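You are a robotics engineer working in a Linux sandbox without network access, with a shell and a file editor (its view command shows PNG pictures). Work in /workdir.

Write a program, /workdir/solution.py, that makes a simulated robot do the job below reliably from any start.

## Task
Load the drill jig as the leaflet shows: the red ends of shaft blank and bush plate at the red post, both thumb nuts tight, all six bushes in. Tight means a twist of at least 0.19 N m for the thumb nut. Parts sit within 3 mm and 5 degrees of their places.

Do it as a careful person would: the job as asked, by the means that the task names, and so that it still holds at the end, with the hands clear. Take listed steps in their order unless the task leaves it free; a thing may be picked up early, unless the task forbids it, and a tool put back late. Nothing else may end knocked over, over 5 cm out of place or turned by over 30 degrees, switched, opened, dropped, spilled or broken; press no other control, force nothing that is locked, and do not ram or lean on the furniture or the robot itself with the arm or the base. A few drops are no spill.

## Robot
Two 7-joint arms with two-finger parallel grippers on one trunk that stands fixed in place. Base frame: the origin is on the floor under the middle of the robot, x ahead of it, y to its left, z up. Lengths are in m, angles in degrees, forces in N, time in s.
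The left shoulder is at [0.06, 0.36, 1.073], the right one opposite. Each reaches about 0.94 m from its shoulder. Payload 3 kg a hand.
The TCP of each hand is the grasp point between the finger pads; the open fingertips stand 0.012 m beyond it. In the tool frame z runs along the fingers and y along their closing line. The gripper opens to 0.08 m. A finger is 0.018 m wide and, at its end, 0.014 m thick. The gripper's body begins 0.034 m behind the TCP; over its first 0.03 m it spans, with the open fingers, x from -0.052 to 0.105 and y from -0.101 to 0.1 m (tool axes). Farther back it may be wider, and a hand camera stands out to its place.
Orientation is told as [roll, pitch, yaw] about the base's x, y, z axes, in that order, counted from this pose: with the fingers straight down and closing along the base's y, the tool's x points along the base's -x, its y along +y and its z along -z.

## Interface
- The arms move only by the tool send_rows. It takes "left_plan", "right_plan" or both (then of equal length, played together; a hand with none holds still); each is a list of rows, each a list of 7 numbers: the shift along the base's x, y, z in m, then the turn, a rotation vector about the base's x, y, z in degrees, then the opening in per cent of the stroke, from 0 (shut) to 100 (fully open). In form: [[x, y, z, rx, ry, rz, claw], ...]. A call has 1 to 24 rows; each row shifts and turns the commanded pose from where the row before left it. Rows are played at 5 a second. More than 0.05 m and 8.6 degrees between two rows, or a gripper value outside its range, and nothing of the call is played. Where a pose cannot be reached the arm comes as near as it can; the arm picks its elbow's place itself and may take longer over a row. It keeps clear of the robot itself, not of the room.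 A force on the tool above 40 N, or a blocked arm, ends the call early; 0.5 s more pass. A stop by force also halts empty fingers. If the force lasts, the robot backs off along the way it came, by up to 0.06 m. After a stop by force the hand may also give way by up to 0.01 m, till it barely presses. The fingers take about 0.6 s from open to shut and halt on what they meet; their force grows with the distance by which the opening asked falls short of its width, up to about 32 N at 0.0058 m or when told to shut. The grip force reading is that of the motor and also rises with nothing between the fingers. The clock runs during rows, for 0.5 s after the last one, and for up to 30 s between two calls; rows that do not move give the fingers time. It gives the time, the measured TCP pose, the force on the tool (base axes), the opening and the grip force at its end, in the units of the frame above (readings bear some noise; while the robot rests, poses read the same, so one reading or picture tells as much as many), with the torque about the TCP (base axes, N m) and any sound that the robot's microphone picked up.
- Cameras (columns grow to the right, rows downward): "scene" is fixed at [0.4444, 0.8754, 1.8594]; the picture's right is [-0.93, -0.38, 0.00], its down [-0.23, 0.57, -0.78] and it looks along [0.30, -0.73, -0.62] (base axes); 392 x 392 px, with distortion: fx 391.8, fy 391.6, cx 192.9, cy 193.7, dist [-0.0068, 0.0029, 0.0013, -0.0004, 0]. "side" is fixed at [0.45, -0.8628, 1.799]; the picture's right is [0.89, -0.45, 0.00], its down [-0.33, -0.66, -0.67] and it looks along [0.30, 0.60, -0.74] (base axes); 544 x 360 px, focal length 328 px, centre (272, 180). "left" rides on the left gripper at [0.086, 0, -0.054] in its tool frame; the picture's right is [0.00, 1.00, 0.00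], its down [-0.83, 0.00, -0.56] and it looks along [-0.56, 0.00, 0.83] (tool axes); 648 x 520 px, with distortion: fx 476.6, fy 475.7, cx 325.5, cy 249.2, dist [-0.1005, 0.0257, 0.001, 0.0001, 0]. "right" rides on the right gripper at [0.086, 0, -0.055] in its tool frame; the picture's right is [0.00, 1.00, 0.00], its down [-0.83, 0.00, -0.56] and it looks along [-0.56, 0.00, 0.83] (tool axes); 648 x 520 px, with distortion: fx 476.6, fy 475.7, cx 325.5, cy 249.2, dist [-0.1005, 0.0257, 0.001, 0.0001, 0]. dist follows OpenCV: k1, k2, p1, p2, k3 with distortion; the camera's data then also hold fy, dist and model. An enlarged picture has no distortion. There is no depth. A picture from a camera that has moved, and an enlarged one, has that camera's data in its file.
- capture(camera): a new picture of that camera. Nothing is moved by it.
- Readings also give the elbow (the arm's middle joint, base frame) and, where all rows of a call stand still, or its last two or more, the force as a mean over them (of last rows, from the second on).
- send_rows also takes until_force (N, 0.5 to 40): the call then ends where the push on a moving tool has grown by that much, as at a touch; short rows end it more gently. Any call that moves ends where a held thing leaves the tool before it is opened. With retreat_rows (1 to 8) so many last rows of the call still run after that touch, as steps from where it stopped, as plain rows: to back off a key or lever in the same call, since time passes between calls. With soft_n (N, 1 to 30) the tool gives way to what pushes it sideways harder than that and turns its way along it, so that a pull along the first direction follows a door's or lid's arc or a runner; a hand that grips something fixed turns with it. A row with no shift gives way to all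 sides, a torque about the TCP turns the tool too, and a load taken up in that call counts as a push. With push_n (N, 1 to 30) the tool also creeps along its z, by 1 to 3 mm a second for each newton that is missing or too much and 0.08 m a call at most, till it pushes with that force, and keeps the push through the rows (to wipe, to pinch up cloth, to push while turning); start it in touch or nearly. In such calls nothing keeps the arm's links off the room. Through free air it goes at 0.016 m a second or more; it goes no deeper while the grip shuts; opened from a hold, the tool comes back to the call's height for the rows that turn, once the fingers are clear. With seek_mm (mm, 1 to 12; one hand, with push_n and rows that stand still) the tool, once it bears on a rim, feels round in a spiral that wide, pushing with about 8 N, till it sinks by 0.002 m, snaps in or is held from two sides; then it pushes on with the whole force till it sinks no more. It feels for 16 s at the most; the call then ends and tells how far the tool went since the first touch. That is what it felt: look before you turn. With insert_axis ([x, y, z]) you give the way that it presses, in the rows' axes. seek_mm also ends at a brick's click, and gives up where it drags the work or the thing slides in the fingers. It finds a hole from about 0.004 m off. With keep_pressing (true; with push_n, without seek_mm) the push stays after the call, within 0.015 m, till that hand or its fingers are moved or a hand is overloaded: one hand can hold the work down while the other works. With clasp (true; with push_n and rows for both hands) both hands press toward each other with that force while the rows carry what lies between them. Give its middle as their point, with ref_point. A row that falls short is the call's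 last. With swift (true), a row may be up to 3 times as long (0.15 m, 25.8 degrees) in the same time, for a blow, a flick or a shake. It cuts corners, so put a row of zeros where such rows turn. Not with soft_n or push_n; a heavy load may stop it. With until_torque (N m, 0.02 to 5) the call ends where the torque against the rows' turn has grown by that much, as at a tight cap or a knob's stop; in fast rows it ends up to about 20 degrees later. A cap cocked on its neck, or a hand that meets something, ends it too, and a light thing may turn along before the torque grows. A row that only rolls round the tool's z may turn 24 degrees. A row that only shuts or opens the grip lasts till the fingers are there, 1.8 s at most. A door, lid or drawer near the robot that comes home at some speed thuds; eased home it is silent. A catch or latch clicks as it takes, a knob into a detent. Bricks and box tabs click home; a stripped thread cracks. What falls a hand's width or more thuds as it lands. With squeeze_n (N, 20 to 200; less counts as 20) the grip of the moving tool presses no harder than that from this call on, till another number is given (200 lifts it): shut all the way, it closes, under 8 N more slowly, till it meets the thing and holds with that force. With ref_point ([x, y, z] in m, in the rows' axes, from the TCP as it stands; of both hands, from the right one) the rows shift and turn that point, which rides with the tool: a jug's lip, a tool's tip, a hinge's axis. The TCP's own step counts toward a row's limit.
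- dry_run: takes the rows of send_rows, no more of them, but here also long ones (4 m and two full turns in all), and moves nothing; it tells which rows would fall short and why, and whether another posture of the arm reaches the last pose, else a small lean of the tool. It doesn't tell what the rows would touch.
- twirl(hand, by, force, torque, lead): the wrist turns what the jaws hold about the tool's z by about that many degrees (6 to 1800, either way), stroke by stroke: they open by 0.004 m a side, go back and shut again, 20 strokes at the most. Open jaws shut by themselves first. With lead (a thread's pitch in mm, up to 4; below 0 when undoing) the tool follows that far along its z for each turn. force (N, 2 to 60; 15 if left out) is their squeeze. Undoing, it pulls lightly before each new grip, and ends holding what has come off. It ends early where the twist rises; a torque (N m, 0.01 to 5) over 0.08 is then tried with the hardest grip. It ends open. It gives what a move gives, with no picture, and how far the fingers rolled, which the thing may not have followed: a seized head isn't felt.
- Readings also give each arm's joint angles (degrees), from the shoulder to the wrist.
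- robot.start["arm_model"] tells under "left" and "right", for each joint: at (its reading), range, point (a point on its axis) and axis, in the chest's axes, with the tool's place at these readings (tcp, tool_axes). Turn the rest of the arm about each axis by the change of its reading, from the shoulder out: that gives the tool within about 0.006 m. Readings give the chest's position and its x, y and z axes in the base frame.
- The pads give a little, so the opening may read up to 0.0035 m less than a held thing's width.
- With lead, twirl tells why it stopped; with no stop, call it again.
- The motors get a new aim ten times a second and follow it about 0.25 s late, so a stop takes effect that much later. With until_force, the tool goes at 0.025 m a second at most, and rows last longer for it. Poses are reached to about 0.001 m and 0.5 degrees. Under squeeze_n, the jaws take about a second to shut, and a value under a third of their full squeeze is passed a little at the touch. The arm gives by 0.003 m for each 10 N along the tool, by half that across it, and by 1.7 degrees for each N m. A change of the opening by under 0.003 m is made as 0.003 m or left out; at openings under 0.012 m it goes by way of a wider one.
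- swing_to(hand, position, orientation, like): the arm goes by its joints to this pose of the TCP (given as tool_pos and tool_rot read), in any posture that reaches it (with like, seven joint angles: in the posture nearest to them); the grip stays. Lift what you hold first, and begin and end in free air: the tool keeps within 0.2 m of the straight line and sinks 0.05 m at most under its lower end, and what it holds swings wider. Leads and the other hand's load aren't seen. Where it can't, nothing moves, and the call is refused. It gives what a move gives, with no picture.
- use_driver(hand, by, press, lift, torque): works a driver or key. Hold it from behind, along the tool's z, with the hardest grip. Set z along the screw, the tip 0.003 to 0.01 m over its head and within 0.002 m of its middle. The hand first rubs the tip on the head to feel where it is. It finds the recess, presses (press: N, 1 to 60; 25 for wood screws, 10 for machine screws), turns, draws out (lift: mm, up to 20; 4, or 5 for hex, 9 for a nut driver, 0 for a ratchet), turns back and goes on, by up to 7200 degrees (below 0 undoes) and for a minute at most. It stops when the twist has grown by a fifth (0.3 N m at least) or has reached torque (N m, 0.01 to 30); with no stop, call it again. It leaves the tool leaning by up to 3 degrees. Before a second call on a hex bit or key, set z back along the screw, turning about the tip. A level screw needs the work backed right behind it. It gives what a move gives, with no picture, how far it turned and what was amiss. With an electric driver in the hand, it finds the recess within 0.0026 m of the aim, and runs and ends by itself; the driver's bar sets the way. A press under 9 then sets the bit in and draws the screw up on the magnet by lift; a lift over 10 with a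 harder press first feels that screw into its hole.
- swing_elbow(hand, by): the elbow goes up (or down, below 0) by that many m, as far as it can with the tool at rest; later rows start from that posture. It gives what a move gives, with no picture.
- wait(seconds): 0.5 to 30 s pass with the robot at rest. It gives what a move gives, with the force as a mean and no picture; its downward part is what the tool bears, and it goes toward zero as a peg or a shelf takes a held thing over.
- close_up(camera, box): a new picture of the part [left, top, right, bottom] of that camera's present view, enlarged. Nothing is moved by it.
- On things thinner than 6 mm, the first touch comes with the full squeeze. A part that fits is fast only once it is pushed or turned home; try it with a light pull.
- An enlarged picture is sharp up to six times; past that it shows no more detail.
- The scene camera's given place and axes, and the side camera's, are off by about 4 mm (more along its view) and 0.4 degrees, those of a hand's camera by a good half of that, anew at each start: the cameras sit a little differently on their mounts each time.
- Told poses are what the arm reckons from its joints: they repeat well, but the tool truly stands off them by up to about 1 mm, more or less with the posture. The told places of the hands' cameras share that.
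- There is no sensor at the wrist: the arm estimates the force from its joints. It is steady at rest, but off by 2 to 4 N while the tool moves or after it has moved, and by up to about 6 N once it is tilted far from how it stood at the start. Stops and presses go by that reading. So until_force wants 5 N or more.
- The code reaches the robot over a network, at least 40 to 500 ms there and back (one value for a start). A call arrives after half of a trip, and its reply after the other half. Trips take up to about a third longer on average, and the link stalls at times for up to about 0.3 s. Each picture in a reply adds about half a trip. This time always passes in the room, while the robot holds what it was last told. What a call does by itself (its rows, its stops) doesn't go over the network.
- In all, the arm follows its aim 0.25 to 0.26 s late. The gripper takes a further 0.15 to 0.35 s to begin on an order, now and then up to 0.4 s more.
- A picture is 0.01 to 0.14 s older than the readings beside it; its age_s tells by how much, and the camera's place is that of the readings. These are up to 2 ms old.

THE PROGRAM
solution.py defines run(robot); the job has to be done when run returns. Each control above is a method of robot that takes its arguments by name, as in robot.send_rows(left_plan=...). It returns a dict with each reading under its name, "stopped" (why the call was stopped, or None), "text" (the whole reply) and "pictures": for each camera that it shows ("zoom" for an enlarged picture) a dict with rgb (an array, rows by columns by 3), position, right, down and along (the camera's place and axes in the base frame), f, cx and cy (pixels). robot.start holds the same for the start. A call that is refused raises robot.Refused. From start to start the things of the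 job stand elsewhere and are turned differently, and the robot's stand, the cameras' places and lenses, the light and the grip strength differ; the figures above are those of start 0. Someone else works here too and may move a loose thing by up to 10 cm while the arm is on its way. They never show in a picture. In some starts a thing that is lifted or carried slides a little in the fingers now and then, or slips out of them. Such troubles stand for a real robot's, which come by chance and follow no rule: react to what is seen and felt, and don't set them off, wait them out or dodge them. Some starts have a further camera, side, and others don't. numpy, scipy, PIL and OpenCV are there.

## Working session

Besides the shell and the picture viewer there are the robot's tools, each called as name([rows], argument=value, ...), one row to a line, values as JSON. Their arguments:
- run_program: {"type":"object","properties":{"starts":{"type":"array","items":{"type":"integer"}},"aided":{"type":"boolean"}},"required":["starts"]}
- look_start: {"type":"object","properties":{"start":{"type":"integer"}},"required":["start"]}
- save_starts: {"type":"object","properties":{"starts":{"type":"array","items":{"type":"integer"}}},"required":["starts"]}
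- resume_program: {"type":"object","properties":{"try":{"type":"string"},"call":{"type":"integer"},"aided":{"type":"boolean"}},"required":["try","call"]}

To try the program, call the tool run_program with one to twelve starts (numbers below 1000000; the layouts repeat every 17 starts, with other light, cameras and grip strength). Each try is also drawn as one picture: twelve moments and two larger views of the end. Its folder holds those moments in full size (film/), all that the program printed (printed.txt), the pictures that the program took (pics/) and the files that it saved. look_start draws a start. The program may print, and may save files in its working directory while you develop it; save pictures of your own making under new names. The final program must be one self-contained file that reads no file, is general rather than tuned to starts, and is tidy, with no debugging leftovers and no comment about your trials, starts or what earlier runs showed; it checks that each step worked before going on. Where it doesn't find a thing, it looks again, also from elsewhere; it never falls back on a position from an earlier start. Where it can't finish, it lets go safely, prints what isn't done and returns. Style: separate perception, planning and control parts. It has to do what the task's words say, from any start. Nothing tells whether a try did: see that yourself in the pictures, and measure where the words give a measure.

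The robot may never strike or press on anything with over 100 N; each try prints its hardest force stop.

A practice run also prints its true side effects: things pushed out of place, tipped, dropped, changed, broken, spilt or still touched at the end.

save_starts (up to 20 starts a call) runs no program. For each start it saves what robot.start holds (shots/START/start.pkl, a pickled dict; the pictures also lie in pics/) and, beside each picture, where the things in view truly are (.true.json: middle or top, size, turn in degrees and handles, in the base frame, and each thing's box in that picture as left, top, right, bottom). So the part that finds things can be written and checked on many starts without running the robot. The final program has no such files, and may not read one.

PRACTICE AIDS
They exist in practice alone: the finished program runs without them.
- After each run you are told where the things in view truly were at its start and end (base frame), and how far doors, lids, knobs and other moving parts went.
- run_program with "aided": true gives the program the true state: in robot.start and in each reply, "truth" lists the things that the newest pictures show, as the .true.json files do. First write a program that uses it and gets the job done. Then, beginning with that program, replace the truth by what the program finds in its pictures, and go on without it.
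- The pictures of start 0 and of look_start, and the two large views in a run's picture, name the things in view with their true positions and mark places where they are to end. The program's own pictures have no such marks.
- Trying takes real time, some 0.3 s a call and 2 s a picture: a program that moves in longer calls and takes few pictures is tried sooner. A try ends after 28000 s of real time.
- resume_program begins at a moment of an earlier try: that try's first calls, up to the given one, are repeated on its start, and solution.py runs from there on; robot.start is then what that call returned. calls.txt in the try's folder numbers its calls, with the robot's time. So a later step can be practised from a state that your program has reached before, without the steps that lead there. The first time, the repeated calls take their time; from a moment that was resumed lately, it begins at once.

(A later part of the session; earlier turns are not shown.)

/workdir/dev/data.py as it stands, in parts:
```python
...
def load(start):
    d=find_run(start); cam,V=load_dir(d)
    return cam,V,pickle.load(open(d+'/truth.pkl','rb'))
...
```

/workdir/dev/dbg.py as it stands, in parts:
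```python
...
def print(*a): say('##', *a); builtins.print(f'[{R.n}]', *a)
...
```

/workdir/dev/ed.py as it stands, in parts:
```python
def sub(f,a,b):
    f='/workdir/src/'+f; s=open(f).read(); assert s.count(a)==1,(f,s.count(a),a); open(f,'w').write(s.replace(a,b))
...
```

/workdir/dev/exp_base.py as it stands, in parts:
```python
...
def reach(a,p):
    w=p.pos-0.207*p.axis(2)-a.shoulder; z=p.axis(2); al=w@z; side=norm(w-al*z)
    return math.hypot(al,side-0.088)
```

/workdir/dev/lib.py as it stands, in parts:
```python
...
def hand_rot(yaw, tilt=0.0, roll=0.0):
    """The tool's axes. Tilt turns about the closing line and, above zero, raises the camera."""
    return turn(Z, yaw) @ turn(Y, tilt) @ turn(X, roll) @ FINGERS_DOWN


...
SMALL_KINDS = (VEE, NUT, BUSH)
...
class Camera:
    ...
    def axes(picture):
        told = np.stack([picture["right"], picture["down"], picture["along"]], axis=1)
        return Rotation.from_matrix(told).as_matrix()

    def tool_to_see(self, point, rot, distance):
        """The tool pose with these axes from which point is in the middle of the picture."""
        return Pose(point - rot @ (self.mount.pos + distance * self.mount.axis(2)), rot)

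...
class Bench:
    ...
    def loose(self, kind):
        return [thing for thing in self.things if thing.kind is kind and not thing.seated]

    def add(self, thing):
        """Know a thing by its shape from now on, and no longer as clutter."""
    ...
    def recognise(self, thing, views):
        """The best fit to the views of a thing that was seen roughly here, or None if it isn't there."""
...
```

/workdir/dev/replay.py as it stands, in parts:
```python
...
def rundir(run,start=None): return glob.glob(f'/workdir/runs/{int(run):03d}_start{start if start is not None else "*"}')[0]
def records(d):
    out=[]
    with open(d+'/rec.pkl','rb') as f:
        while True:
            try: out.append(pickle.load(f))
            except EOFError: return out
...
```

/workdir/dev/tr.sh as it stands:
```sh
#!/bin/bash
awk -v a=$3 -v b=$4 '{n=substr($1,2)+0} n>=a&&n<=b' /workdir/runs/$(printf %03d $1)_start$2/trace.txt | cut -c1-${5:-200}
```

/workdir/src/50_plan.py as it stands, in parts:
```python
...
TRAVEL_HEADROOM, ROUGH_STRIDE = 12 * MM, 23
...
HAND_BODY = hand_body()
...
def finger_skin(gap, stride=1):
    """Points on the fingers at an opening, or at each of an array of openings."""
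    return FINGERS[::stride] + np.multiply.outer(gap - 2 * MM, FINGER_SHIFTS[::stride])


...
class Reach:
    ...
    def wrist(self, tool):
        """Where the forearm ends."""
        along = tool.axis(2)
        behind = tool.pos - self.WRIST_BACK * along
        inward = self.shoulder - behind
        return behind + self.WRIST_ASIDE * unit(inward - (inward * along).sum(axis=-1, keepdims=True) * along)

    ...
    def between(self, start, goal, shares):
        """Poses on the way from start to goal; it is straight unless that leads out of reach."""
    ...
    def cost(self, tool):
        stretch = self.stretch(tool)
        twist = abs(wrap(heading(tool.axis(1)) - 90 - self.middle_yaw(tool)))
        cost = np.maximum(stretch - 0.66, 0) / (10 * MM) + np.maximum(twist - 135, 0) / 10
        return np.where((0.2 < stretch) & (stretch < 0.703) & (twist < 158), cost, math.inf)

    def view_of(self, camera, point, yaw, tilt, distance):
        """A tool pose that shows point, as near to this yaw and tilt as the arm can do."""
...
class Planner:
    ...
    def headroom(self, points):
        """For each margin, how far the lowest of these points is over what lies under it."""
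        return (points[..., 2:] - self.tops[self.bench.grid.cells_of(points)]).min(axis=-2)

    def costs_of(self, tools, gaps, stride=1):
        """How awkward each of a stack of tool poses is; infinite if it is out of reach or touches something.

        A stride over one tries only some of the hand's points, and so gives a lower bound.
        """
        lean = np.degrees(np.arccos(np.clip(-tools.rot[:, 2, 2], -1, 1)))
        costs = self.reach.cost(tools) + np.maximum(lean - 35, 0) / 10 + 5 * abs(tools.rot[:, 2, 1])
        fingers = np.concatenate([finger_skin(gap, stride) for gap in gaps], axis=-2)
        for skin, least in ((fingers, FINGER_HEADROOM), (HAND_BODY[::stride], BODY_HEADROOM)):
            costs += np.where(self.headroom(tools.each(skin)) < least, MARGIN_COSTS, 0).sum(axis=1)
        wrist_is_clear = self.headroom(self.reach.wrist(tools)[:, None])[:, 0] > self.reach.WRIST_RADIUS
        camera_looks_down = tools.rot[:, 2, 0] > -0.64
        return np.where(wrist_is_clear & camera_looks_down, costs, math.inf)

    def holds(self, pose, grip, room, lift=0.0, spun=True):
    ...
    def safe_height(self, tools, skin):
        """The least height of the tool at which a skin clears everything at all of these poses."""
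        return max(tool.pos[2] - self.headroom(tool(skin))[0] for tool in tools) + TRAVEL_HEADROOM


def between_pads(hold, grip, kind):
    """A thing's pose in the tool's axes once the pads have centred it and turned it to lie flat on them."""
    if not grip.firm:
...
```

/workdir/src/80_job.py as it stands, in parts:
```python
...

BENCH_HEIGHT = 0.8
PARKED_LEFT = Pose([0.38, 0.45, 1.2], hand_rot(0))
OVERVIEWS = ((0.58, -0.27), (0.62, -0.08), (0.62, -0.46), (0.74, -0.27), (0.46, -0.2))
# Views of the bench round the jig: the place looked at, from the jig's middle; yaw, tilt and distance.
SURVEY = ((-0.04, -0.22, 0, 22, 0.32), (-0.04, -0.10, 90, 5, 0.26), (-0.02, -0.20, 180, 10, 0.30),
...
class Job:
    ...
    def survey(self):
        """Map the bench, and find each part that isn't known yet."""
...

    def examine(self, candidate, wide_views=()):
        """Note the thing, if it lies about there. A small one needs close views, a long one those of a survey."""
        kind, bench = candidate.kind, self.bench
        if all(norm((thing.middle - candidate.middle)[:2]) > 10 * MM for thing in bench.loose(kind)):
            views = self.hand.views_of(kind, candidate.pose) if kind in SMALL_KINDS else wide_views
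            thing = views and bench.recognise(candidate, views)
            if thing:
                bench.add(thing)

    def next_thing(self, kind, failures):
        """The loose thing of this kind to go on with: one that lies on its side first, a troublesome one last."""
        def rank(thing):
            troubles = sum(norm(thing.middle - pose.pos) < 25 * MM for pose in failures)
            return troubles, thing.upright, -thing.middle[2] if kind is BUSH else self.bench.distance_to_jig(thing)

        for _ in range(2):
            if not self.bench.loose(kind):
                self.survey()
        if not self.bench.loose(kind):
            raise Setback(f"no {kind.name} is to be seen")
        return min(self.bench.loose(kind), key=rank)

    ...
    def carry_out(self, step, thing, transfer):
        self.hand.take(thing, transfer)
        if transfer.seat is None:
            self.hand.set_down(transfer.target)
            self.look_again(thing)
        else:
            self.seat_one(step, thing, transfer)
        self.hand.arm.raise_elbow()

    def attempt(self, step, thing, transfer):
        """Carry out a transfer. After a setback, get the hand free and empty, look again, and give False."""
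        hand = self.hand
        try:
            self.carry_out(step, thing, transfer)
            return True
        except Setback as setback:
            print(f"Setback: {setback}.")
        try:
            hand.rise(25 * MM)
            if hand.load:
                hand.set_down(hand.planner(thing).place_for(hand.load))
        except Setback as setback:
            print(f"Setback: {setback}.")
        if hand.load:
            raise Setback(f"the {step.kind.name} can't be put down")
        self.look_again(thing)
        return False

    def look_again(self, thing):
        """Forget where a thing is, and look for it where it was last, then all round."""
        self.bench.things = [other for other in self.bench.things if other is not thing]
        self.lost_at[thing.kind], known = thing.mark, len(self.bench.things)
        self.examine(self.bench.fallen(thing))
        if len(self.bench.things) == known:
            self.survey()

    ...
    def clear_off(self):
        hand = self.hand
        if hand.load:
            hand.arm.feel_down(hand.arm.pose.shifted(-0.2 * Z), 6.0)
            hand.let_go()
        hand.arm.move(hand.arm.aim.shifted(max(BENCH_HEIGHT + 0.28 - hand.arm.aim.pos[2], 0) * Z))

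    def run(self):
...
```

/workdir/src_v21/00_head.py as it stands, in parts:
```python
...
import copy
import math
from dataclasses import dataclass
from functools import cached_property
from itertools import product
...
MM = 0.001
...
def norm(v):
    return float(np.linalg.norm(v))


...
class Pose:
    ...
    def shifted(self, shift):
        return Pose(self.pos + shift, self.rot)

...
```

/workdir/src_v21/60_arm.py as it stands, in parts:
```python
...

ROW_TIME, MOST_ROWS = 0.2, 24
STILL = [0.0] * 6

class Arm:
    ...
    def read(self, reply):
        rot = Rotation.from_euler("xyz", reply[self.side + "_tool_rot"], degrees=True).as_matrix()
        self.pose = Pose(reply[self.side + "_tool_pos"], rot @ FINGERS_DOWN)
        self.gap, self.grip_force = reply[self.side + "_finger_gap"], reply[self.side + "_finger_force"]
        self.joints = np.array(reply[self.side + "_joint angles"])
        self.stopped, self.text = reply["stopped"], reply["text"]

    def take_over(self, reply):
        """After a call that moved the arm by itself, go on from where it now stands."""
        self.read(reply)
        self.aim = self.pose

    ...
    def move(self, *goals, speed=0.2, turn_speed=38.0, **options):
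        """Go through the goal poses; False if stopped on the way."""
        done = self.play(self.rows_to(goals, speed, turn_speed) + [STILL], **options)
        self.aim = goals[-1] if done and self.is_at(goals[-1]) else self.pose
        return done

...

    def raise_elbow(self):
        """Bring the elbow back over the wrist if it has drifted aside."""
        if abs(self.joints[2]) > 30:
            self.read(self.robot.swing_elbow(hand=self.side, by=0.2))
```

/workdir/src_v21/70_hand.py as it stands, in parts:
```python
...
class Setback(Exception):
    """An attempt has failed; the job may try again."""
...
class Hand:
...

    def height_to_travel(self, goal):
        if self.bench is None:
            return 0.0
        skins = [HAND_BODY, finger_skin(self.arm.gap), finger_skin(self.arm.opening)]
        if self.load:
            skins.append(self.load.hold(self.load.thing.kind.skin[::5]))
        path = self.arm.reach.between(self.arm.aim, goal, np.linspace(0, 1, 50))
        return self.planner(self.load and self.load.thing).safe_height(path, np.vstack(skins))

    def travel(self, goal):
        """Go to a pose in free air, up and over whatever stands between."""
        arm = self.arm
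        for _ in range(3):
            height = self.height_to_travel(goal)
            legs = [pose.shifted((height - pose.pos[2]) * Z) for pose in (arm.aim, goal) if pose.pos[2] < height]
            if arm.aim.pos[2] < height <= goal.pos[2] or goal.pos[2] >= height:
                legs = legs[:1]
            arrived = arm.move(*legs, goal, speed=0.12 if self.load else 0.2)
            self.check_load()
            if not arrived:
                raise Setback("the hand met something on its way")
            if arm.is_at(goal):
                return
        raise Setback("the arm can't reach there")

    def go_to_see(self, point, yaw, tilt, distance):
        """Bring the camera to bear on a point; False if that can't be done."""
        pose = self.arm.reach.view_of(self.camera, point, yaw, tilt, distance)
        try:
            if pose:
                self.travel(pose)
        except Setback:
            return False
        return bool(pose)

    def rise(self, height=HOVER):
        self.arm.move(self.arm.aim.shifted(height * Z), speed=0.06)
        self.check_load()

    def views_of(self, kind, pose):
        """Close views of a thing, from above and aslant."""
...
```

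```bash
cd /workdir/dev; python3 - <<'E'
from replay import *
rec=records(rundir('24','51'))
last=None
for i,(n,kw,d) in enumerate(rec):
    if 'right_joint angles' in d:
        j=np.round(d['right_joint angles']).astype(int)
        if last is None or abs(j[[0,2]]-last[[0,2]]).max()>22 or n=='swing_elbow':
            print(i,n[:7],j,np.round(np.array(d['right_tool_pos'])*1000),np.round(d['right_tool_rot']))
            last=j
E
```

```text
0 start [  1 -40  -1 154  -1  66   1] [ 391. -361. 1079.] [ 0.  0. -0.]
13 send_ro [   1   17   22  111  -15   45 -148] [ 660. -130.  997.] [  0.  10. 180.]
22 send_ro [ 25  12  17 114  -4  55  44] [ 503.   32. 1003.] [0. 0. 0.]
33 send_ro [ -9  28  -3 100  -5  86 -10] [ 581. -488.  922.] [-0. 34. -0.]
45 send_ro [ 16  29  20 103  10  78  31] [483. -14. 914.] [-0. 34. -0.]
73 send_ro [-16  24   1 119   0  38  -1] [ 632. -508.  870.] [  0.   0. -13.]
99 send_ro [ -23  -11   41  146  -38   19 -111] [ 553. -195. 1018.] [  0.  34. 165.]
103 send_ro [   3   38   40   86  -38   61 -112] [673.  26. 998.] [  0.  12. 165.]
121 send_ro [ -6   7  17 128   4  46  78] [ 585. -249.  957.] [  0.   5. -70.]
125 send_ro [-30   6  15 135  -2  39 -13] [ 554. -487.  925.] [ 0. -0.  0.]
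141 send_ro [ -50   29   38  117  -23   47 -148] [ 621. -488.  872.] [  0.  -5. 150.]
142 send_ro [-17  43  10  76 -11  96  -6] [ 657. -488.  923.] [ 1. 34.  0.]
147 send_ro [  4  19 -19 137 -29   0  44] [ 615. -484.  871.] [ -0. -25. -28.]
155 send_ro [-32  48  11  83  20  91  32] [ 625. -497.  847.] [ -0.  50. -60.]
222 send_ro [ -11   18   37  114  -17   43 -165] [ 637. -103.  997.] [   0.   10. -160.]
230 send_ro [ 14   8  28 120  -5  54  25] [ 485.   14. 1004.] [-0.  0. 20.]
240 send_ro [-16  32   7  94  -9  89  -6] [ 604. -479.  922.] [ 0. 34. -0.]
255 send_ro [ -69   35   45  124   23   31 -110] [ 600. -539.  845.] [ -0. -35.  60.]
259 send_ro [-19  42   8  77 -12  95  -9] [ 644. -529.  924.] [-0. 34.  0.]
263 send_ro [ -47   23   30  123  -18   38 -156] [ 602. -534.  876.] [  0.   0. 150.]
275 send_ro [-16  41   2  79  -9  94 -12] [ 640. -534.  922.] [ 0. 34.  0.]
299 send_ro [-12   4  31 149  -5  27 -67] [ 474. -214.  870.] [ 0.  0. 90.]
309 send_ro [  3  23   8 122  -5  35 105] [ 622. -246.  856.] [ -0.   0. -90.]
317 send_ro [-27  15  36 139 -18  30 -71] [ 542. -265.  862.] [ 0.  0. 95.]
340 swing_e [-10  20  23 121 -12  42 -68] [ 621. -230.  903.] [ 0.  0. 90.]
353 send_ro [   4  -20  -18  166 -163   46  -16] [ 484. -471.  996.] [ -0.  77. 157.]
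354 send_ro [ -66  -10   60  166 -163   58    3] [ 484. -471.  933.] [  1.  79. 158.]
357 send_ro [   6  -21  -20  166 -164   46  -16] [ 484. -471.  996.] [  1.  77. 158.]
371 send_ro [   1  -10   10  148  -46   15 -115] [ 555. -240. 1018.] [  0.  34. 169.]
381 send_ro [ 33  14   7 111  -2  56  52] [ 527.   28. 1003.] [  0.   0. -11.]
386 send_ro [   5   40   38   87  -31   51 -162] [665.  69. 979.] [   0.   12. -146.]
388 send_ro [ 28  41  11  67 -20  92 -32] [641.  -7. 999.] [-0. 23. 73.]
394 send_ro [  2  17 -13 119  -3  78 -11] [ 507. -468.  919.] [ 0. 34.  0.]
398 send_ro [ 30  15  12 134  -6  30  -4] [443. -14. 860.] [ 0. -0. 50.]
411 send_ro [ 102   25  -64  151 -159   63   14] [ 528. -107.  934.] [   0.   87. -161.]
414 send_ro [ 141    4 -108  150 -164   48   -5] [ 527. -106.  984.] [   1.   80. -160.]
436 send_ro [ 147  -21 -164  152  -52  -21    4] [ 524. -354.  837.] [ -0. -31.  30.]
439 send_ro [ 120  -20 -134  156  -34  -14  -13] [ 524. -353.  861.] [ -0. -31.  30.]
444 swing_e [ 115    8 -112  148   14   36   -8] [ 498. -351.  918.] [ 0.  0. -0.]
480 swing_e [ 144  -18 -144  124  -15   42  -86] [ 622. -362.  918.] [ 0. -0. 96.]
492 send_ro [  97  -54 -111  122  -40   77 -135] [ 491. -466.  838.] [  0. -32. 150.]
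497 send_ro [ 122  -29 -128  114  -24   84    8] [ 523. -462.  916.] [ 0. 34.  0.]
501 swing_e [ 128   10 -141  154   11   35  -23] [ 456. -462.  918.] [0. 0. 0.]
517 send_ro [ 105  -36 -120  125  -23   70 -148] [ 490. -466.  860.] [ -0. -31. 150.]
519 send_ro [ 130  -26 -137  114  -20   83    4] [ 526. -463.  915.] [ 0. 34.  0.]
523 swing_e [ 120   11 -132  153   14   35  -25] [ 458. -463.  918.] [ 0.  0. -0.]
536 send_ro [ 154  -42 -122  108  -44   55   -8] [622. -96. 898.] [ 0.  0. 60.]
566 swing_e [ 161  -33 -131  110  -32   52  -88] [622. -96. 917.] [  0.  -0. 133.]
589 swing_e [ 163  -25 -142  117  -25   44   67] [ 622. -155.  912.] [  0.  -3. -30.]
596 send_ro [ 158  -50 -119  112  -60   53   74] [570. -26. 853.] [-0. -4. -4.]
601 send_ro [ 133  -52 -109  112  -52   66   47] [ 623. -209.  895.] [0. 6. 0.]
612 swing_e [ 161  -20 -146  122  -19   40   29] [ 622. -209.  913.] [-0. -3. -0.]
613 send_ro [ 153  -33 -119  129  -44   43    6] [488. -54. 868.] [-0.  0. 60.]
633 swing_e [ 152  -28 -132  117  -29   48  -52] [ 622. -181.  911.] [ 0.  1. 90.]
636 send_ro [164 -82 -92  68 -85 111 -10] [ 707. -120.  910.] [ 0. 20. 60.]
653 send_ro [124 -71 -95 115 -78  83 -33] [ 622. -239.  895.] [-0.  6. 90.]
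665 swing_e [ 150  -24 -134  119  -32   50  -55] [ 621. -238.  915.] [-0.  6. 90.]
666 send_ro [164 -86 -90  88 -86  91 -18] [610.  52. 895.] [-0.  1. 90.]
676 send_ro [102 -70 -80 103 -55 113  36] [ 566. -472. 1040.] [ 0. 22. -6.]
684 send_ro [ 133  -77  -83  107  -84   89 -113] [ 659. -156.  996.] [  0.  10. 174.]
694 send_ro [160 -67 -94  89 -48  81 106] [ 567.   67. 1021.] [  0.  20. -41.]
698 send_ro [134 -74 -88 103 -42  76 108] [ 598.  -83. 1018.] [  0.  34. -56.]
700 send_ro [103 -31 -95 131 -34  52 106] [ 567. -295.  958.] [  0.   5. -76.]
702 send_ro [164 -90 -89  74 -58  84 101] [634.  62. 918.] [  0.  34. -45.]
818 send_ro [128 -82 -94  76 -48  83  96] [ 755. -330.  940.] [  0.  34. -75.]
827 send_ro [158 -80 -99  88 -79  82  54] [659. -19. 866.] [-0.  0. 10.]
844 send_ro [132 -82 -82 122 -78  93 -39] [ 529. -102.  959.] [ -0.  -0. 114.]
852 send_ro [ 153  -67 -105  109 -101   77  119] [631. -43. 870.] [  5. -29. -35.]
868 send_ro [132 -80 -82 122 -77  91 -39] [ 530. -102.  959.] [  0.  -0. 114.]
870 send_ro [158 -80 -99  70 -44  93  76] [661. -56. 919.] [ -0.  34. -30.]
887 send_ro [107 -81 -72 106 -68 125  22] [ 557. -449. 1041.] [ 0. 22. 18.]
896 send_ro [ 136  -76  -84  107  -82   85 -134] [ 648. -111.  996.] [   0.   10. -162.]
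906 send_ro [ 163  -60 -100   89  -40   74  110] [ 558.   96. 1020.] [ -0.  20. -47.]
913 send_ro [105 -65 -86 129 -63  75 118] [ 552. -269.  957.] [ -0.   5. -67.]
915 send_ro [148 -82 -95  83 -48  84  92] [656. -67. 922.] [ -0.  34. -45.]
933 send_ro [120 -79 -85 123 -78  88  64] [ 568. -196.  936.] [0. 0. 0.]
935 send_ro [164 -86 -91  80 -56  90  89] [579.  60. 918.] [ -0.  29. -26.]
1009 send_ro [ 138  -73 -102   70  -90  113  -37] [ 740. -480.  937.] [ 0. 34. 60.]
1011 send_ro [107 -82 -87  97 -81  91  25] [ 693. -513.  940.] [ 0. -0. -0.]
1013 send_ro [ 136  -71 -102   76  -94  107  -48] [ 755. -475.  940.] [-0. 34. 74.]
1015 send_ro [111 -81 -88  91 -81  92  23] [ 716. -513.  943.] [ 0.  0. -0.]
1017 send_ro [139 -77 -91  98 -85 104 -38] [ 662. -220.  920.] [ 4. 19. 94.]
1038 swing_e [ 143  -18 -113  134  -25   41   48] [ 500. -102.  918.] [ 0. -0. -0.]
1055 swing_e [ 151  -14 -121  134  -18   40   43] [ 500. -102.  919.] [0. 0. 0.]
1075 swing_e [ 148  -15 -118  134  -20   40   45] [ 500. -101.  918.] [0. 0. 0.]
1089 send_ro [ 164  -19 -151  126  -56   46  118] [ 616. -291.  898.] [ -0. -28. -64.]
1093 send_ro [ 133  -40 -106  124  -54   66  -21] [ 552. -181.  905.] [ 0. 11. 79.]
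1099 send_ro [ 162  -48 -114  108  -63   95  -16] [ 532. -102.  895.] [-0. 36. 90.]
1102 send_ro [ 132  -33 -101  134  -44   49   62] [ 490. -102.  918.] [0. 0. 0.]
1124 swing_e [ 156  -43 -145   86  -10   95   24] [ 624. -303.  915.] [  0.  39. -10.]
1125 send_ro [ 126  -20 -128  103   -9   86   19] [ 594. -421. 1042.] [  0.  22. -18.]
1130 send_ro [ 107  -35 -104  113  -46   56 -138] [ 675. -421. 1014.] [  0.  10. 162.]
1132 send_ro [ 85 -14 -64 140 -66  36 -90] [ 561. -194. 1016.] [ -0.  34. 162.]
1135 send_ro [  61   28  -44  102   16   50 -150] [ 686. -118.  997.] [  0.  10. 162.]
1141 send_ro [104  41 -85 124  47  62  12] [ 544. -124.  971.] [  0.  -0. -18.]
1146 send_ro [ 73  52 -61  71  60  93  53] [ 594.  114. 1020.] [  0.  20. -38.]
1149 send_ro [  61   43  -32   78   23   53 -180] [670. 108. 981.] [   0.   12. -153.]
1151 send_ro [ 71  57 -60  63  29  96 -54] [ 629.   19. 1001.] [-0. 23. 73.]
1154 send_ro [ 87  52 -87 121  62  73  44] [ 594. -248.  959.] [  0.   5. -73.]
1157 send_ro [ 53  56 -58  76  43 106  -6] [ 633. -164.  934.] [-0. 34. -1.]
1159 send_ro [ 96  42 -79 124  50  58 -12] [ 566. -164.  937.] [-0. -0. -0.]
1161 send_ro [ 52  54 -57  78  41 106  -8] [ 634. -192.  937.] [-0. 34.  0.]
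1163 send_ro [ 95  39 -80 126  48  57 -13] [ 566. -192.  939.] [-0. -0. -0.]
1165 send_ro [ 51  54 -58  80  40 105 -10] [ 634. -214.  937.] [-0. 34. -0.]
1167 send_ro [ 94  37 -81 128  46  55 -15] [ 566. -214.  940.] [-0. -0. -0.]
1169 send_ro [ 68  40 -69 112  32  92 -18] [ 528. -286.  937.] [-0. 34. -0.]
1171 send_ro [ 119   37 -105  150   47   52  -24] [ 460. -286.  940.] [-0. -0. -0.]
1173 send_ro [ 47  51 -57  84  35 102 -16] [ 635. -284.  940.] [-0. 34.  0.]
1175 send_ro [ 89  30 -82 131  40  51 -19] [ 567. -284.  943.] [ 0. -0. -0.]
1177 send_ro [ 57  56 -47  71  68  91  50] [637.  64. 919.] [ -0.  34. -45.]
1179 send_ro [ 86  52 -59  90  48  66  15] [581.  91. 921.] [-0. -0.  0.]
1193 send_ro [ 57  55 -46  72  66  89  49] [635.  63. 918.] [  0.  34. -45.]
1195 send_ro [ 85  51 -58  90  46  65  16] [579.  91. 921.] [0. 0. 0.]
1215 swing_e [ 37  18 -28 123  13  42  81] [ 622. -263.  912.] [  0.   0. -80.]
```

```bash
cd /workdir/dev; for s in 44 48 50 51; do echo == $s; grep -h "recognise thumb nut.*-> thumb\|PLAN thumb\|is_seated.*" ../runs/024_start$s/trace.txt | grep "thumb" | sed -e 's/guess \[[^]]*\]//' | cut -c1-170; done
```

```text
== 44
[44 p21 116s] recognise thumb nut  -> thumb nut [ 451.8 -410.1  807. ] up 1.00 s0.85 err [ 0.8 -0.1 -0. ] tilt 0 yaw -7.0 col 0.80 (11s)
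[48 p23 134s] recognise thumb nut  -> thumb nut [423.2 -40.6 807.7] up 1.00 s0.82 err [0.2 0.4 0.7] tilt 0 yaw -33.0 col 0.58 
[279 p83 643s] PLAN thumb nut [ 451.8 -410.1  807. ] up 1.00 s0.85 err [ 0.8 -0.1 -0. ] tilt 0 yaw -7.0 :: c0.5 g0.0 sw0 firm 1 seat 134 room4 sh8 pick [-21.  -2.   0.] p
[303 p87 695s] recognise thumb nut  -> thumb nut [ 477.3 -414.2  808.2] up 1.00 s0.93 err [ 0.3 -0.2  1.2] tilt 0 yaw 179.0 col 0.83 (11s)
[303 p87 695s] PLAN thumb nut [ 477.3 -414.2  808.2] up 1.00 s0.93 err [ 0.3 -0.2  1.2] tilt 0 yaw 179.0 :: c0.6 g0.0 sw0 firm 1 seat 134 room4 sh8 pick [-10.  -2.   0.] 
[328 p91 756s] recognise thumb nut  -> thumb nut [ 486.4 -416.8  813. ] up 0.00 s0.94 err [ 0.4  0.2 -0. ] tilt 90 yaw 74.0 col 0.66 
[328 p91 756s] PLAN thumb nut [423.2 -40.6 807.7] up 1.00 s0.82 err [0.2 0.4 0.7] tilt 0 yaw -33.0 :: c0.5 g0.0 sw0 firm 1 seat 134 room4 sh8 pick [60.  0.  0.] place [60
[373 p95 996s] PLAN thumb nut [ 486.4 -416.8  813. ] up 0.00 s0.94 err [ 0.4  0.2 -0. ] tilt 90 yaw 74.0 :: c4.1 g3.0 sw0 firm 1 seat None room4 sh0 pick [164.  38.   0.]
[390 p99 1044s] recognise thumb nut  -> thumb nut [ 515.8 -470.5  807.5] up 1.00 s0.76 err [-0.2  0.5  0.5] tilt 0 yaw -79.0 col 0.93 (11s)
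[390 p99 1044s] PLAN thumb nut [ 515.8 -470.5  807.5] up 1.00 s0.76 err [-0.2  0.5  0.5] tilt 0 yaw -79.0 :: c0.5 g0.0 sw0 firm 1 seat -134 room4 sh8 pick [60.  0.  0.] p
[442 p120 1164s] recognise thumb nut  -> thumb nut [ 471.6 -379.9  808.1] up 1.00 s0.86 err [-0.4  0.1  1.1] tilt 0 yaw -121.0 col 0.83 
[442 p120 1164s] PLAN thumb nut [ 471.6 -379.9  808.1] up 1.00 s0.86 err [-0.4  0.1  1.1] tilt 0 yaw -121.0 :: c0.5 g0.0 sw0 firm 1 seat -134 room4 sh8 pick [50.  0.  0.]
== 48
[42 p21 90s] recognise thumb nut  -> thumb nut [471.3 -67.4 806.2] up 1.00 s0.85 err [-0.7  0.6 -0.8] tilt 0 yaw 42.0 col 0.81 
[46 p23 95s] recognise thumb nut  -> thumb nut [ 475.1 -446.4  807.3] up 1.00 s0.96 err [-0.9  1.6  0.3] tilt 0 yaw -67.0 col 0.90 
[278 p84 670s] PLAN thumb nut [ 475.1 -446.4  807.3] up 1.00 s0.96 err [-0.9  1.6  0.3] tilt 0 yaw -67.0 :: c0.5 g0.0 sw0 firm 1 seat 134 room4 sh8 pick [30.  0.  0.] pla
[301 p88 716s] recognise thumb nut  -> thumb nut [ 518.9 -456.5  807.8] up 0.93 s0.79 err [1.9 1.5 0.8] tilt 0 yaw 64.0 col 0.71 (11s)
[301 p88 716s] PLAN thumb nut [ 518.9 -456.5  807.8] up 0.93 s0.79 err [1.9 1.5 0.8] tilt 0 yaw 64.0 :: c0.6 g0.0 sw0 firm 1 seat 134 room4 sh8 pick [-10. -21.   0.] plac
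[341 p94 972s] PLAN thumb nut [471.3 -67.4 806.2] up 1.00 s0.85 err [-0.7  0.6 -0.8] tilt 0 yaw 42.0 :: c0.5 g0.0 sw0 firm 1 seat -134 room4 sh8 pick [30.  0.  0.] place 
[396 p113 1072s] recognise thumb nut  -> thumb nut [ 470.6 -145.4  806.4] up -1.00 s0.87 err [-1.4  0.6 -0.6] tilt 180 yaw 6.0 col 0.79 
[396 p113 1072s] PLAN thumb nut [ 470.6 -145.4  806.4] up -1.00 s0.87 err [-1.4  0.6 -0.6] tilt 180 yaw 6.0 :: c25.9 g5.4 sw0 firm 1 seat None room4 sh0 pick [ 20. -30.  
[413 p117 1112s] recognise thumb nut  -> thumb nut [ 487.7 -139.8  812.5] up 0.00 s0.89 err [-1.3  1.2 -0.5] tilt 90 yaw 0.0 col 0.82 
[414 p117 1113s] PLAN thumb nut [ 487.7 -139.8  812.5] up 0.00 s0.89 err [-1.3  1.2 -0.5] tilt 90 yaw 0.0 :: c4.1 g3.1 sw0 firm 1 seat None room4 sh0 pick [ 91. -30.   0.
[433 p121 1154s] recognise thumb nut  -> thumb nut [ 487.6 -139.4  806.4] up 1.00 s0.84 err [-1.4  0.6 -0.6] tilt 0 yaw -76.0 col 0.81 
[433 p121 1154s] PLAN thumb nut [ 487.6 -139.4  806.4] up 1.00 s0.84 err [-1.4  0.6 -0.6] tilt 0 yaw -76.0 :: c0.5 g0.0 sw0 firm 1 seat -134 room4 sh8 pick [30.  0.  0.] 
== 50
[46 p21 117s] recognise thumb nut  -> thumb nut [ 546.9 -406.2  807.6] up 1.00 s0.88 err [-0.1  0.8  0.6] tilt 0 yaw -134.0 col 0.88 
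[50 p23 124s] recognise thumb nut  -> thumb nut [562.2 -27.2 807.2] up 1.00 s0.91 err [0.2 0.8 0.2] tilt 0 yaw -81.0 col 0.75 
[249 p74 594s] PLAN thumb nut [562.2 -27.2 807.2] up 1.00 s0.91 err [0.2 0.8 0.2] tilt 0 yaw -81.0 :: c0.5 g0.0 sw0 firm 1 seat 134 room4 sh8 pick [30.  0.  0.] place [30
[304 p93 722s] recognise thumb nut  -> thumb nut [566.9 -94.5 807.3] up -1.00 s0.69 err [-0.1  1.5  0.3] tilt 180 yaw 128.0 col 0.75 (12s)
[304 p93 722s] PLAN thumb nut [566.9 -94.5 807.3] up -1.00 s0.69 err [-0.1  1.5  0.3] tilt 180 yaw 128.0 :: c26.8 g6.2 sw0 firm 1 seat None room4 sh0 pick [ 20. -30.  -0.
[321 p97 780s] recognise thumb nut  -> thumb nut [587.3 -88.9 814. ] up 0.00 s0.97 err [-0.7  1.1  1. ] tilt 90 yaw -179.0 col 0.74 (12s)
[321 p97 780s] PLAN thumb nut [587.3 -88.9 814. ] up 0.00 s0.97 err [-0.7  1.1  1. ] tilt 90 yaw -179.0 :: c4.8 g3.0 sw0 firm 1 seat None room4 sh0 pick [ 89. -30.   5.] 
[340 p101 841s] recognise thumb nut  -> thumb nut [585.6 -90.5 807.6] up 1.00 s0.87 err [-0.4  0.5  0.6] tilt 0 yaw 164.0 col 0.74 
[340 p101 841s] PLAN thumb nut [585.6 -90.5 807.6] up 1.00 s0.87 err [-0.4  0.5  0.6] tilt 0 yaw 164.0 :: c0.5 g0.0 sw0 firm 1 seat 134 room4 sh8 pick [50.  0.  0.] place
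[395 p120 972s] recognise thumb nut  -> thumb nut [562.8 -98.  807.6] up -1.00 s0.90 err [-0.2  1.   0.6] tilt 180 yaw -96.0 col 0.76 (12s)
[395 p120 972s] PLAN thumb nut [562.8 -98.  807.6] up -1.00 s0.90 err [-0.2  1.   0.6] tilt 180 yaw -96.0 :: c26.7 g6.2 sw0 firm 1 seat None room4 sh0 pick [144. -27.   0
[415 p124 1036s] recognise thumb nut  -> thumb nut [586.4 -87.6 813.3] up 0.01 s0.87 err [0.4 1.4 0.3] tilt 90 yaw 180.0 col 0.76 (11s)
[416 p124 1049s] PLAN thumb nut [ 546.9 -406.2  807.6] up 1.00 s0.88 err [-0.1  0.8  0.6] tilt 0 yaw -134.0 :: c0.5 g0.0 sw0 firm 1 seat 134 room4 sh8 pick [30.  0.  0.] 
[453 p128 1286s] PLAN thumb nut [586.4 -87.6 813.3] up 0.01 s0.87 err [0.4 1.4 0.3] tilt 90 yaw 180.0 :: c4.1 g3.0 sw0 firm 1 seat None room4 sh0 pick [ 90. -29.   2.] pl
[473 p132 1335s] recognise thumb nut  -> thumb nut [586.3 -88.9 807.6] up 1.00 s0.88 err [-0.7  1.1  0.6] tilt 0 yaw 152.0 col 0.81 
[473 p132 1335s] PLAN thumb nut [586.3 -88.9 807.6] up 1.00 s0.88 err [-0.7  1.1  0.6] tilt 0 yaw 152.0 :: c0.5 g0.0 sw0 firm 1 seat -134 room4 sh8 pick [20.  0.  0.] pla
== 51
[44 p21 98s] recognise thumb nut  -> thumb nut [ 466.6 -470.8  806.8] up 1.00 s0.89 err [-0.4  0.2 -0.2] tilt 0 yaw -99.0 col 0.94 
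[48 p23 104s] recognise thumb nut  -> thumb nut [443.1 -14.2 807. ] up 1.00 s0.83 err [-0.9 -0.2 -0. ] tilt 0 yaw 17.0 col 0.46 
[340 p110 824s] PLAN thumb nut [ 466.6 -470.8  806.8] up 1.00 s0.89 err [-0.4  0.2 -0.2] tilt 0 yaw -99.0 :: c0.5 g0.0 sw0 firm 1 seat 134 room4 sh8 pick [60.  0.  0.] pl
[397 p129 950s] recognise thumb nut  -> thumb nut [ 466.8 -461.4  807.2] up -1.00 s0.93 err [-0.2  0.6  0.2] tilt 180 yaw 131.0 col 0.82 (10s)
[397 p129 950s] PLAN thumb nut [443.1 -14.2 807. ] up 1.00 s0.83 err [-0.9 -0.2 -0. ] tilt 0 yaw 17.0 :: c0.5 g0.0 sw0 firm 1 seat 134 room4 sh8 pick [50.  0.  0.] place 
[421 p133 1012s] recognise thumb nut  -> thumb nut [ 535.9 -102.8  812.7] up 0.00 s0.96 err [-0.1  0.2 -0.3] tilt 90 yaw 109.0 col 0.54 
[421 p133 1012s] PLAN thumb nut [ 535.9 -102.8  812.7] up 0.00 s0.96 err [-0.1  0.2 -0.3] tilt 90 yaw 109.0 :: c6.8 g3.0 sw0 firm 1 seat None room4 sh0 pick [-161.   38. 
[443 p137 1067s] recognise thumb nut  -> thumb nut [ 523.7 -352.2  807.2] up 1.00 s0.95 err [-0.3  0.8  0.2] tilt 0 yaw -2.0 col 0.84 
[444 p137 1068s] PLAN thumb nut [ 523.7 -352.2  807.2] up 1.00 s0.95 err [-0.3  0.8  0.2] tilt 0 yaw -2.0 :: c0.5 g0.0 sw0 firm 1 seat 134 room4 sh8 pick [30.  0.  0.] pl
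[480 p141 1336s] PLAN thumb nut [ 466.8 -461.4  807.2] up -1.00 s0.93 err [-0.2  0.6  0.2] tilt 180 yaw 131.0 :: c23.5 g4.9 sw0 firm 1 seat None room4 sh0 pick [27. 44. -
[500 p145 1386s] recognise thumb nut  -> thumb nut [ 487.4 -463.   812.7] up 0.00 s1.00 err [-0.6 -0.  -0.3] tilt 90 yaw -120.0 col 0.78 
[501 p145 1388s] PLAN thumb nut [ 487.4 -463.   812.7] up 0.00 s1.00 err [-0.6 -0.  -0.3] tilt 90 yaw -120.0 :: c3.8 g3.0 sw0 firm 1 seat None room4 sh0 pick [150.  38.  
[522 p149 1439s] recognise thumb nut  -> thumb nut [ 490.7 -465.4  806.8] up 1.00 s0.79 err [-0.3  0.6 -0.2] tilt 0 yaw -132.0 col 0.91 (10s)
[523 p149 1450s] PLAN thumb nut [ 490.7 -465.4  806.8] up 1.00 s0.79 err [-0.3  0.6 -0.2] tilt 0 yaw -132.0 :: c0.5 g0.0 sw0 firm 1 seat -134 room4 sh8 pick [60.  0.  0.]
```

```bash
cd /workdir/dev; ./tr.sh 24 48 290 342 200; python3 pp.py 24 48 87 88 89 90 91 92; cat pp.py | head -20
```

```text
[292 p86 695s] DROP thumb nut [ 495.4 -449.1  936.1] tilt 107
[293 p86 697s] send_rows {} heard: thud z 933.2
[296 p86 708s] ## Setback: the thumb nut was thrown.
[301 p88 716s] recognise thumb nut guess [ 495.4 -449.1  806. ] -> thumb nut [ 518.9 -456.5  807.8] up 0.93 s0.79 err [1.9 1.5 0.8] tilt 0 yaw 64.0 col 0.71 (11s)
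[301 p88 716s] PLAN thumb nut [ 518.9 -456.5  807.8] up 0.93 s0.79 err [1.9 1.5 0.8] tilt 0 yaw 64.0 :: c0.6 g0.0 sw0 firm 1 seat 134 room4 sh8 pick [-10. -21.   0.] place [-30.   0.   0.] tool [ 0.  
[303 p89 728s] again 1 thumb nut [ 519.3 -456.4  807.8] up 0.93 s0.53 err [2.3 1.6 0.8] tilt 0 yaw 64.0
[312 p90 741s] take gap 24.6 hold [ 0.4 -0.  15.2] [-180.     0.1  180. ] joints [ 107.3  -21.9 -132.5  144.6  -88.3    8.6   66.4] 
[314 p91 744s] fit_held thumb nut moved [ 0.3  0.1 -0. ] [ 0.   3.3 -0. ] err [ 1.9  1.3 -0.3] tilt 21 yaw 45.0 
[314 p91 744s] correction [-0.4  0.4  0.4] yaw -0.04 
[318 p91 749s] send_rows {'until_force': 8} stopped in row 5 : FORCE;  z 884.9
[319 p91 758s] send_rows {'push_n': 8, 'seek_mm': 4, 'insert_axis': [0, 0, -1]} the right tool went since the first touch: [0.0016, -0.0004, -0.0061] | stopped in row 3 : it sank and bears again, or i
[319 p91 758s] insert off goal [ 1.5 -0.4  8.8] F [ 1.3 -1.1  0.4] 
[320 p91 823s] twirl {'hand': 'right', 'by': 1500, 'force': 40, 'torque': 0.3, 'lead': 1.25} fingers rolled: 960.0 | strokes: 6 z 873.3
[322 p91 886s] twirl {'hand': 'right', 'by': 1500, 'force': 40, 'torque': 0.3, 'lead': 1.25} fingers rolled: 900.0 | strokes: 6 z 869.2
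[324 p91 923s] twirl {'hand': 'right', 'by': 1500, 'force': 40, 'torque': 0.3, 'lead': 1.25} fingers rolled: 312.0 | strokes: 4 | stopped: the twist at the wrist rose to the torque asked for z 870.6
[328 p91 934s] twist (-100,) z 869.9 gap 24.6 
[332 p91 960s] twirl {'hand': 'right', 'by': 1500, 'force': 40, 'torque': 0.3, 'lead': 1.25} fingers rolled: 2.0 | strokes: 2 | stopped: the twist at the wrist rose to the torque asked for z 872.8
[333 p91 961s] screw_down True 
[335 p92 963s] is_seated False err [-0.8  1.6 -0.6] tilt 0 yaw 15.0 
[340 p94 971s] is_seated True err [-0.8  1.6 -0.6] tilt 0 yaw 15.0 
[341 p94 972s] PLAN thumb nut [471.3 -67.4 806.2] up 1.00 s0.85 err [-0.7  0.6 -0.8] tilt 0 yaw 42.0 :: c0.5 g0.0 sw0 firm 1 seat -134 room4 sh8 pick [30.  0.  0.] place [30.  0.  0.] tool [ 0.  15.5]
import sys,cv2,numpy as np
from replay import *
from util import sheet
d=rundir(sys.argv[1],sys.argv[2]); fs=picfiles(d)
n=sum(bool(r[2].get('pictures')) for r in records(d)[1:]); fs=fs[-n:]
ims=[]
for k in sys.argv[3:]:
    im=cv2.imread(fs[int(k)-1])[:,:,::-1].copy(); im=cv2.resize(im,(648,520)); cv2.putText(im,k,(5,25),0,0.8,(255,255,0),2); ims.append(im)
c=2 if len(ims)<=4 else 3 if len(ims)<=9 else 4
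sheet(ims,c,size={2:(648,520),3:(486,390),4:(388,312)}[c])
```

View /workdir/dev/t.png

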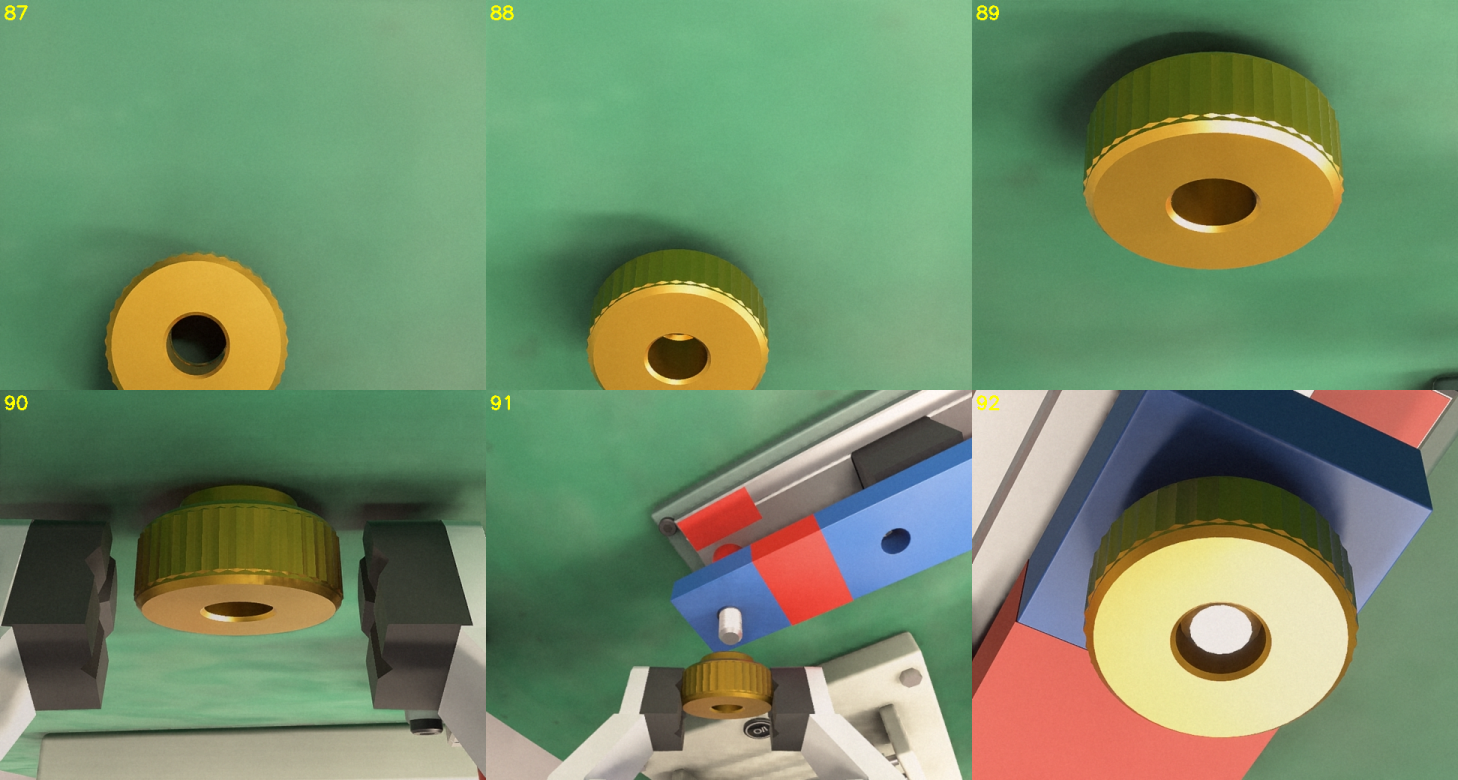

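```bash
cd /workdir; cp -r src src_v24; cd dev; cat ed.py; python3 - <<'E'
from ed import *
between('50_plan.py','    def view_of(self, camera, point, yaw, tilt, distance):','\n\n@dataclass(eq=False)\nclass Transfer:','''    def poses_to_see(self, camera, point, yaw, tilt, distance):
        """The tool poses in reach that show point, those nearest to this yaw, tilt and distance first."""
        ways = product(range(-180, 180, 15), (0, 12, -12, 24), (0, 0.04))
        poses = [(camera.tool_to_see(point, hand_rot(yaw + more_yaw, tilt + more_tilt), distance + farther),
                  abs(more_yaw) / 60 + abs(more_tilt) / 4 + farther / 0.02) for more_yaw, more_tilt, farther in ways]
        costs = [cost + self.cost(pose) for pose, cost in poses]
        return [poses[index][0] for index in np.argsort(costs, kind="stable") if costs[index] < math.inf]
''')
E
sed -n '/def poses_to_see/,/^class Transfer/p' ../src/50_plan.py
```

```text
def sub(f,a,b):
    f='/workdir/src/'+f; s=open(f).read(); assert s.count(a)==1,(f,s.count(a),a); open(f,'w').write(s.replace(a,b))
def between(f,a,b,new):
    f='/workdir/src/'+f; s=open(f).read(); assert s.count(a)==1,(f,s.count(a),a); i=s.index(a); j=s.index(b,i+1) if b else len(s); open(f,'w').write(s[:i]+new+s[j:])
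    def poses_to_see(self, camera, point, yaw, tilt, distance):
        """The tool poses in reach that show point, those nearest to this yaw, tilt and distance first."""
        ways = product(range(-180, 180, 15), (0, 12, -12, 24), (0, 0.04))
        poses = [(camera.tool_to_see(point, hand_rot(yaw + more_yaw, tilt + more_tilt), distance + farther),
                  abs(more_yaw) / 60 + abs(more_tilt) / 4 + farther / 0.02) for more_yaw, more_tilt, farther in ways]
        costs = [cost + self.cost(pose) for pose, cost in poses]
        return [poses[index][0] for index in np.argsort(costs, kind="stable") if costs[index] < math.inf]


@dataclass(eq=False)
class Transfer:
```

```bash
cd /workdir/dev; python3 - <<'E'
from ed import *
sub('50_plan.py','''        wrist_is_clear = self.headroom(self.reach.wrist(tools)[:, None])[:, 0] > self.reach.WRIST_RADIUS
        camera_looks_down = tools.rot[:, 2, 0] > -0.64
        return np.where(wrist_is_clear & camera_looks_down, costs, math.inf)
''','''        camera_looks_down = tools.rot[:, 2, 0] > -0.64
        return np.where(self.wrist_is_clear(tools) & camera_looks_down, costs, math.inf)
''')
sub('50_plan.py','''    def costs_of(self, tools, gaps, stride=1):''','''    def wrist_is_clear(self, tools):
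        return self.headroom(self.reach.wrist(tools)[..., None, :])[..., 0] > self.reach.WRIST_RADIUS

    def costs_of(self, tools, gaps, stride=1):''')
sub('50_plan.py','''        return max(tool.pos[2] - self.headroom(tool(skin))[0] for tool in tools) + TRAVEL_HEADROOM
''','''        return max(tool.pos[2] - self.headroom(tool(skin))[0] for tool in tools) + TRAVEL_HEADROOM

    def is_in_free_air(self, tool, skin):
        return tool.pos[2] >= self.safe_height([tool], skin) and self.wrist_is_clear(tool)
''')
between('70_hand.py','    def height_to_travel(self, goal):','    def travel(self, goal):','''    def skin(self):
        """Points on the hand and its load, in the tool's axes."""
        skins = [HAND_BODY, finger_skin(self.arm.gap), finger_skin(self.arm.opening)]
        if self.load:
            skins.append(self.load.hold(self.load.thing.kind.skin[::5]))
        return np.vstack(skins)

    def height_to_travel(self, goal):
        if self.bench is None:
            return 0.0
        path = self.arm.reach.between(self.arm.aim, goal, np.linspace(0, 1, 50))
        return self.planner(self.load and self.load.thing).safe_height(path, self.skin())

''')
between('70_hand.py','    def go_to_see(self, point, yaw, tilt, distance):','    def rise(self','''    def go_to_see(self, point, yaw, tilt, distance):
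        """Bring the camera to bear on a point; False if that can't be done."""
        poses = self.arm.reach.poses_to_see(self.camera, point, yaw, tilt, distance)
        planner, skin = self.bench and self.planner(), self.skin()
        pose = next((pose for pose in poses if planner is None or planner.is_in_free_air(pose, skin)), None)
        try:
            if pose:
                self.travel(pose)
        except Setback:
            return False
        return bool(pose)

''')
between('60_arm.py','    def raise_elbow(self):',None,'''    def straighten_up(self):
        """Bring the elbow back over the wrist if it has drifted aside; if need be, by way of the first posture."""
        with suppress(self.robot.Refused):
            if abs(self.joints[2]) > 30:
                self.read(self.robot.swing_elbow(hand=self.side, by=0.2))
            if abs(self.joints[2]) > 70 and self.rise_to(FREE_HEIGHT):
                position, orientation, joints = (list(self.robot.start[f"{self.side}_{name}"])
                                                 for name in ("tool_pos", "tool_rot", "joint angles"))
                self.take_over(self.robot.swing_to(hand=self.side, position=position, orientation=orientation,
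                                                   like=joints))

    def rise_to(self, height):
        return self.move(self.aim.shifted(max(height - self.aim.pos[2], 0) * Z))
''')
sub('60_arm.py','''ROW_TIME, MOST_ROWS = 0.2, 24
''','''BENCH_HEIGHT = 0.8
FREE_HEIGHT = BENCH_HEIGHT + 0.28
ROW_TIME, MOST_ROWS = 0.2, 24
''')
sub('80_job.py','''BENCH_HEIGHT = 0.8
''','')
sub('80_job.py','''        hand.arm.move(hand.arm.aim.shifted(max(BENCH_HEIGHT + 0.28 - hand.arm.aim.pos[2], 0) * Z))
''','''        hand.arm.rise_to(FREE_HEIGHT)
''')
sub('00_head.py','import math\n','import math\nfrom contextlib import suppress\n')
sub('80_job.py','''        self.hand.arm.raise_elbow()
''','''        self.hand.arm.straighten_up()
''')
sub('80_job.py','''            raise Setback(f"the {step.kind.name} can't be put down")
        self.look_again(thing)
''','''            raise Setback(f"the {step.kind.name} can't be put down")
        hand.arm.straighten_up()
        self.look_again(thing)
''')
between('80_job.py','    def examine(self, candidate, wide_views=()):','    def next_thing','''    def examine(self, candidate, wide_views=()):
        """Note the thing, if it lies about there. A small one needs close views, a long one those of a survey."""
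        kind, bench = candidate.kind, self.bench
        if all(norm((thing.middle - candidate.middle)[:2]) > 10 * MM for thing in bench.loose(kind)):
            thing = self.look_closely(candidate) if kind in SMALL_KINDS else bench.recognise(candidate, wide_views)
            if thing:
                bench.add(thing)

    def look_closely(self, thing):
        """The small thing that lies about there, or None. If it was at the rim of the views, look at it anew."""
        for _ in range(2):
            views, aim = self.hand.views_of(thing.kind, thing.pose), thing.middle
            thing = self.bench.recognise(thing, views) if views else None
            if thing is None or norm((thing.middle - aim)[:2]) < 12 * MM:
                break
        return thing

''')
E
grep -n "wide_views\|examine(" ../src/*.py; sed -n 1,30p smoke.py
```

```text
../src/80_job.py:72:            self.examine(candidate, views)
../src/80_job.py:76:    def examine(self, candidate, wide_views=()):
../src/80_job.py:80:            thing = self.look_closely(candidate) if kind in SMALL_KINDS else bench.recognise(candidate, wide_views)
../src/80_job.py:166:        self.examine(self.bench.fallen(thing))
"""smoke.py RUN START [until]: replay a recording against the present solution.py"""
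import sys,types
from replay import *
M=types.ModuleType('sol'); sys.modules['sol']=M; exec(open('/workdir/solution.py').read(),M.__dict__)
M.say=lambda *a: print(f'[{M.R.n}]',*a,flush=True)
try: M.run(Replay(rundir(sys.argv[1],sys.argv[2]),int(sys.argv[3]) if len(sys.argv)>3 else 10**9),save=False)
except End as e: print(e)
```

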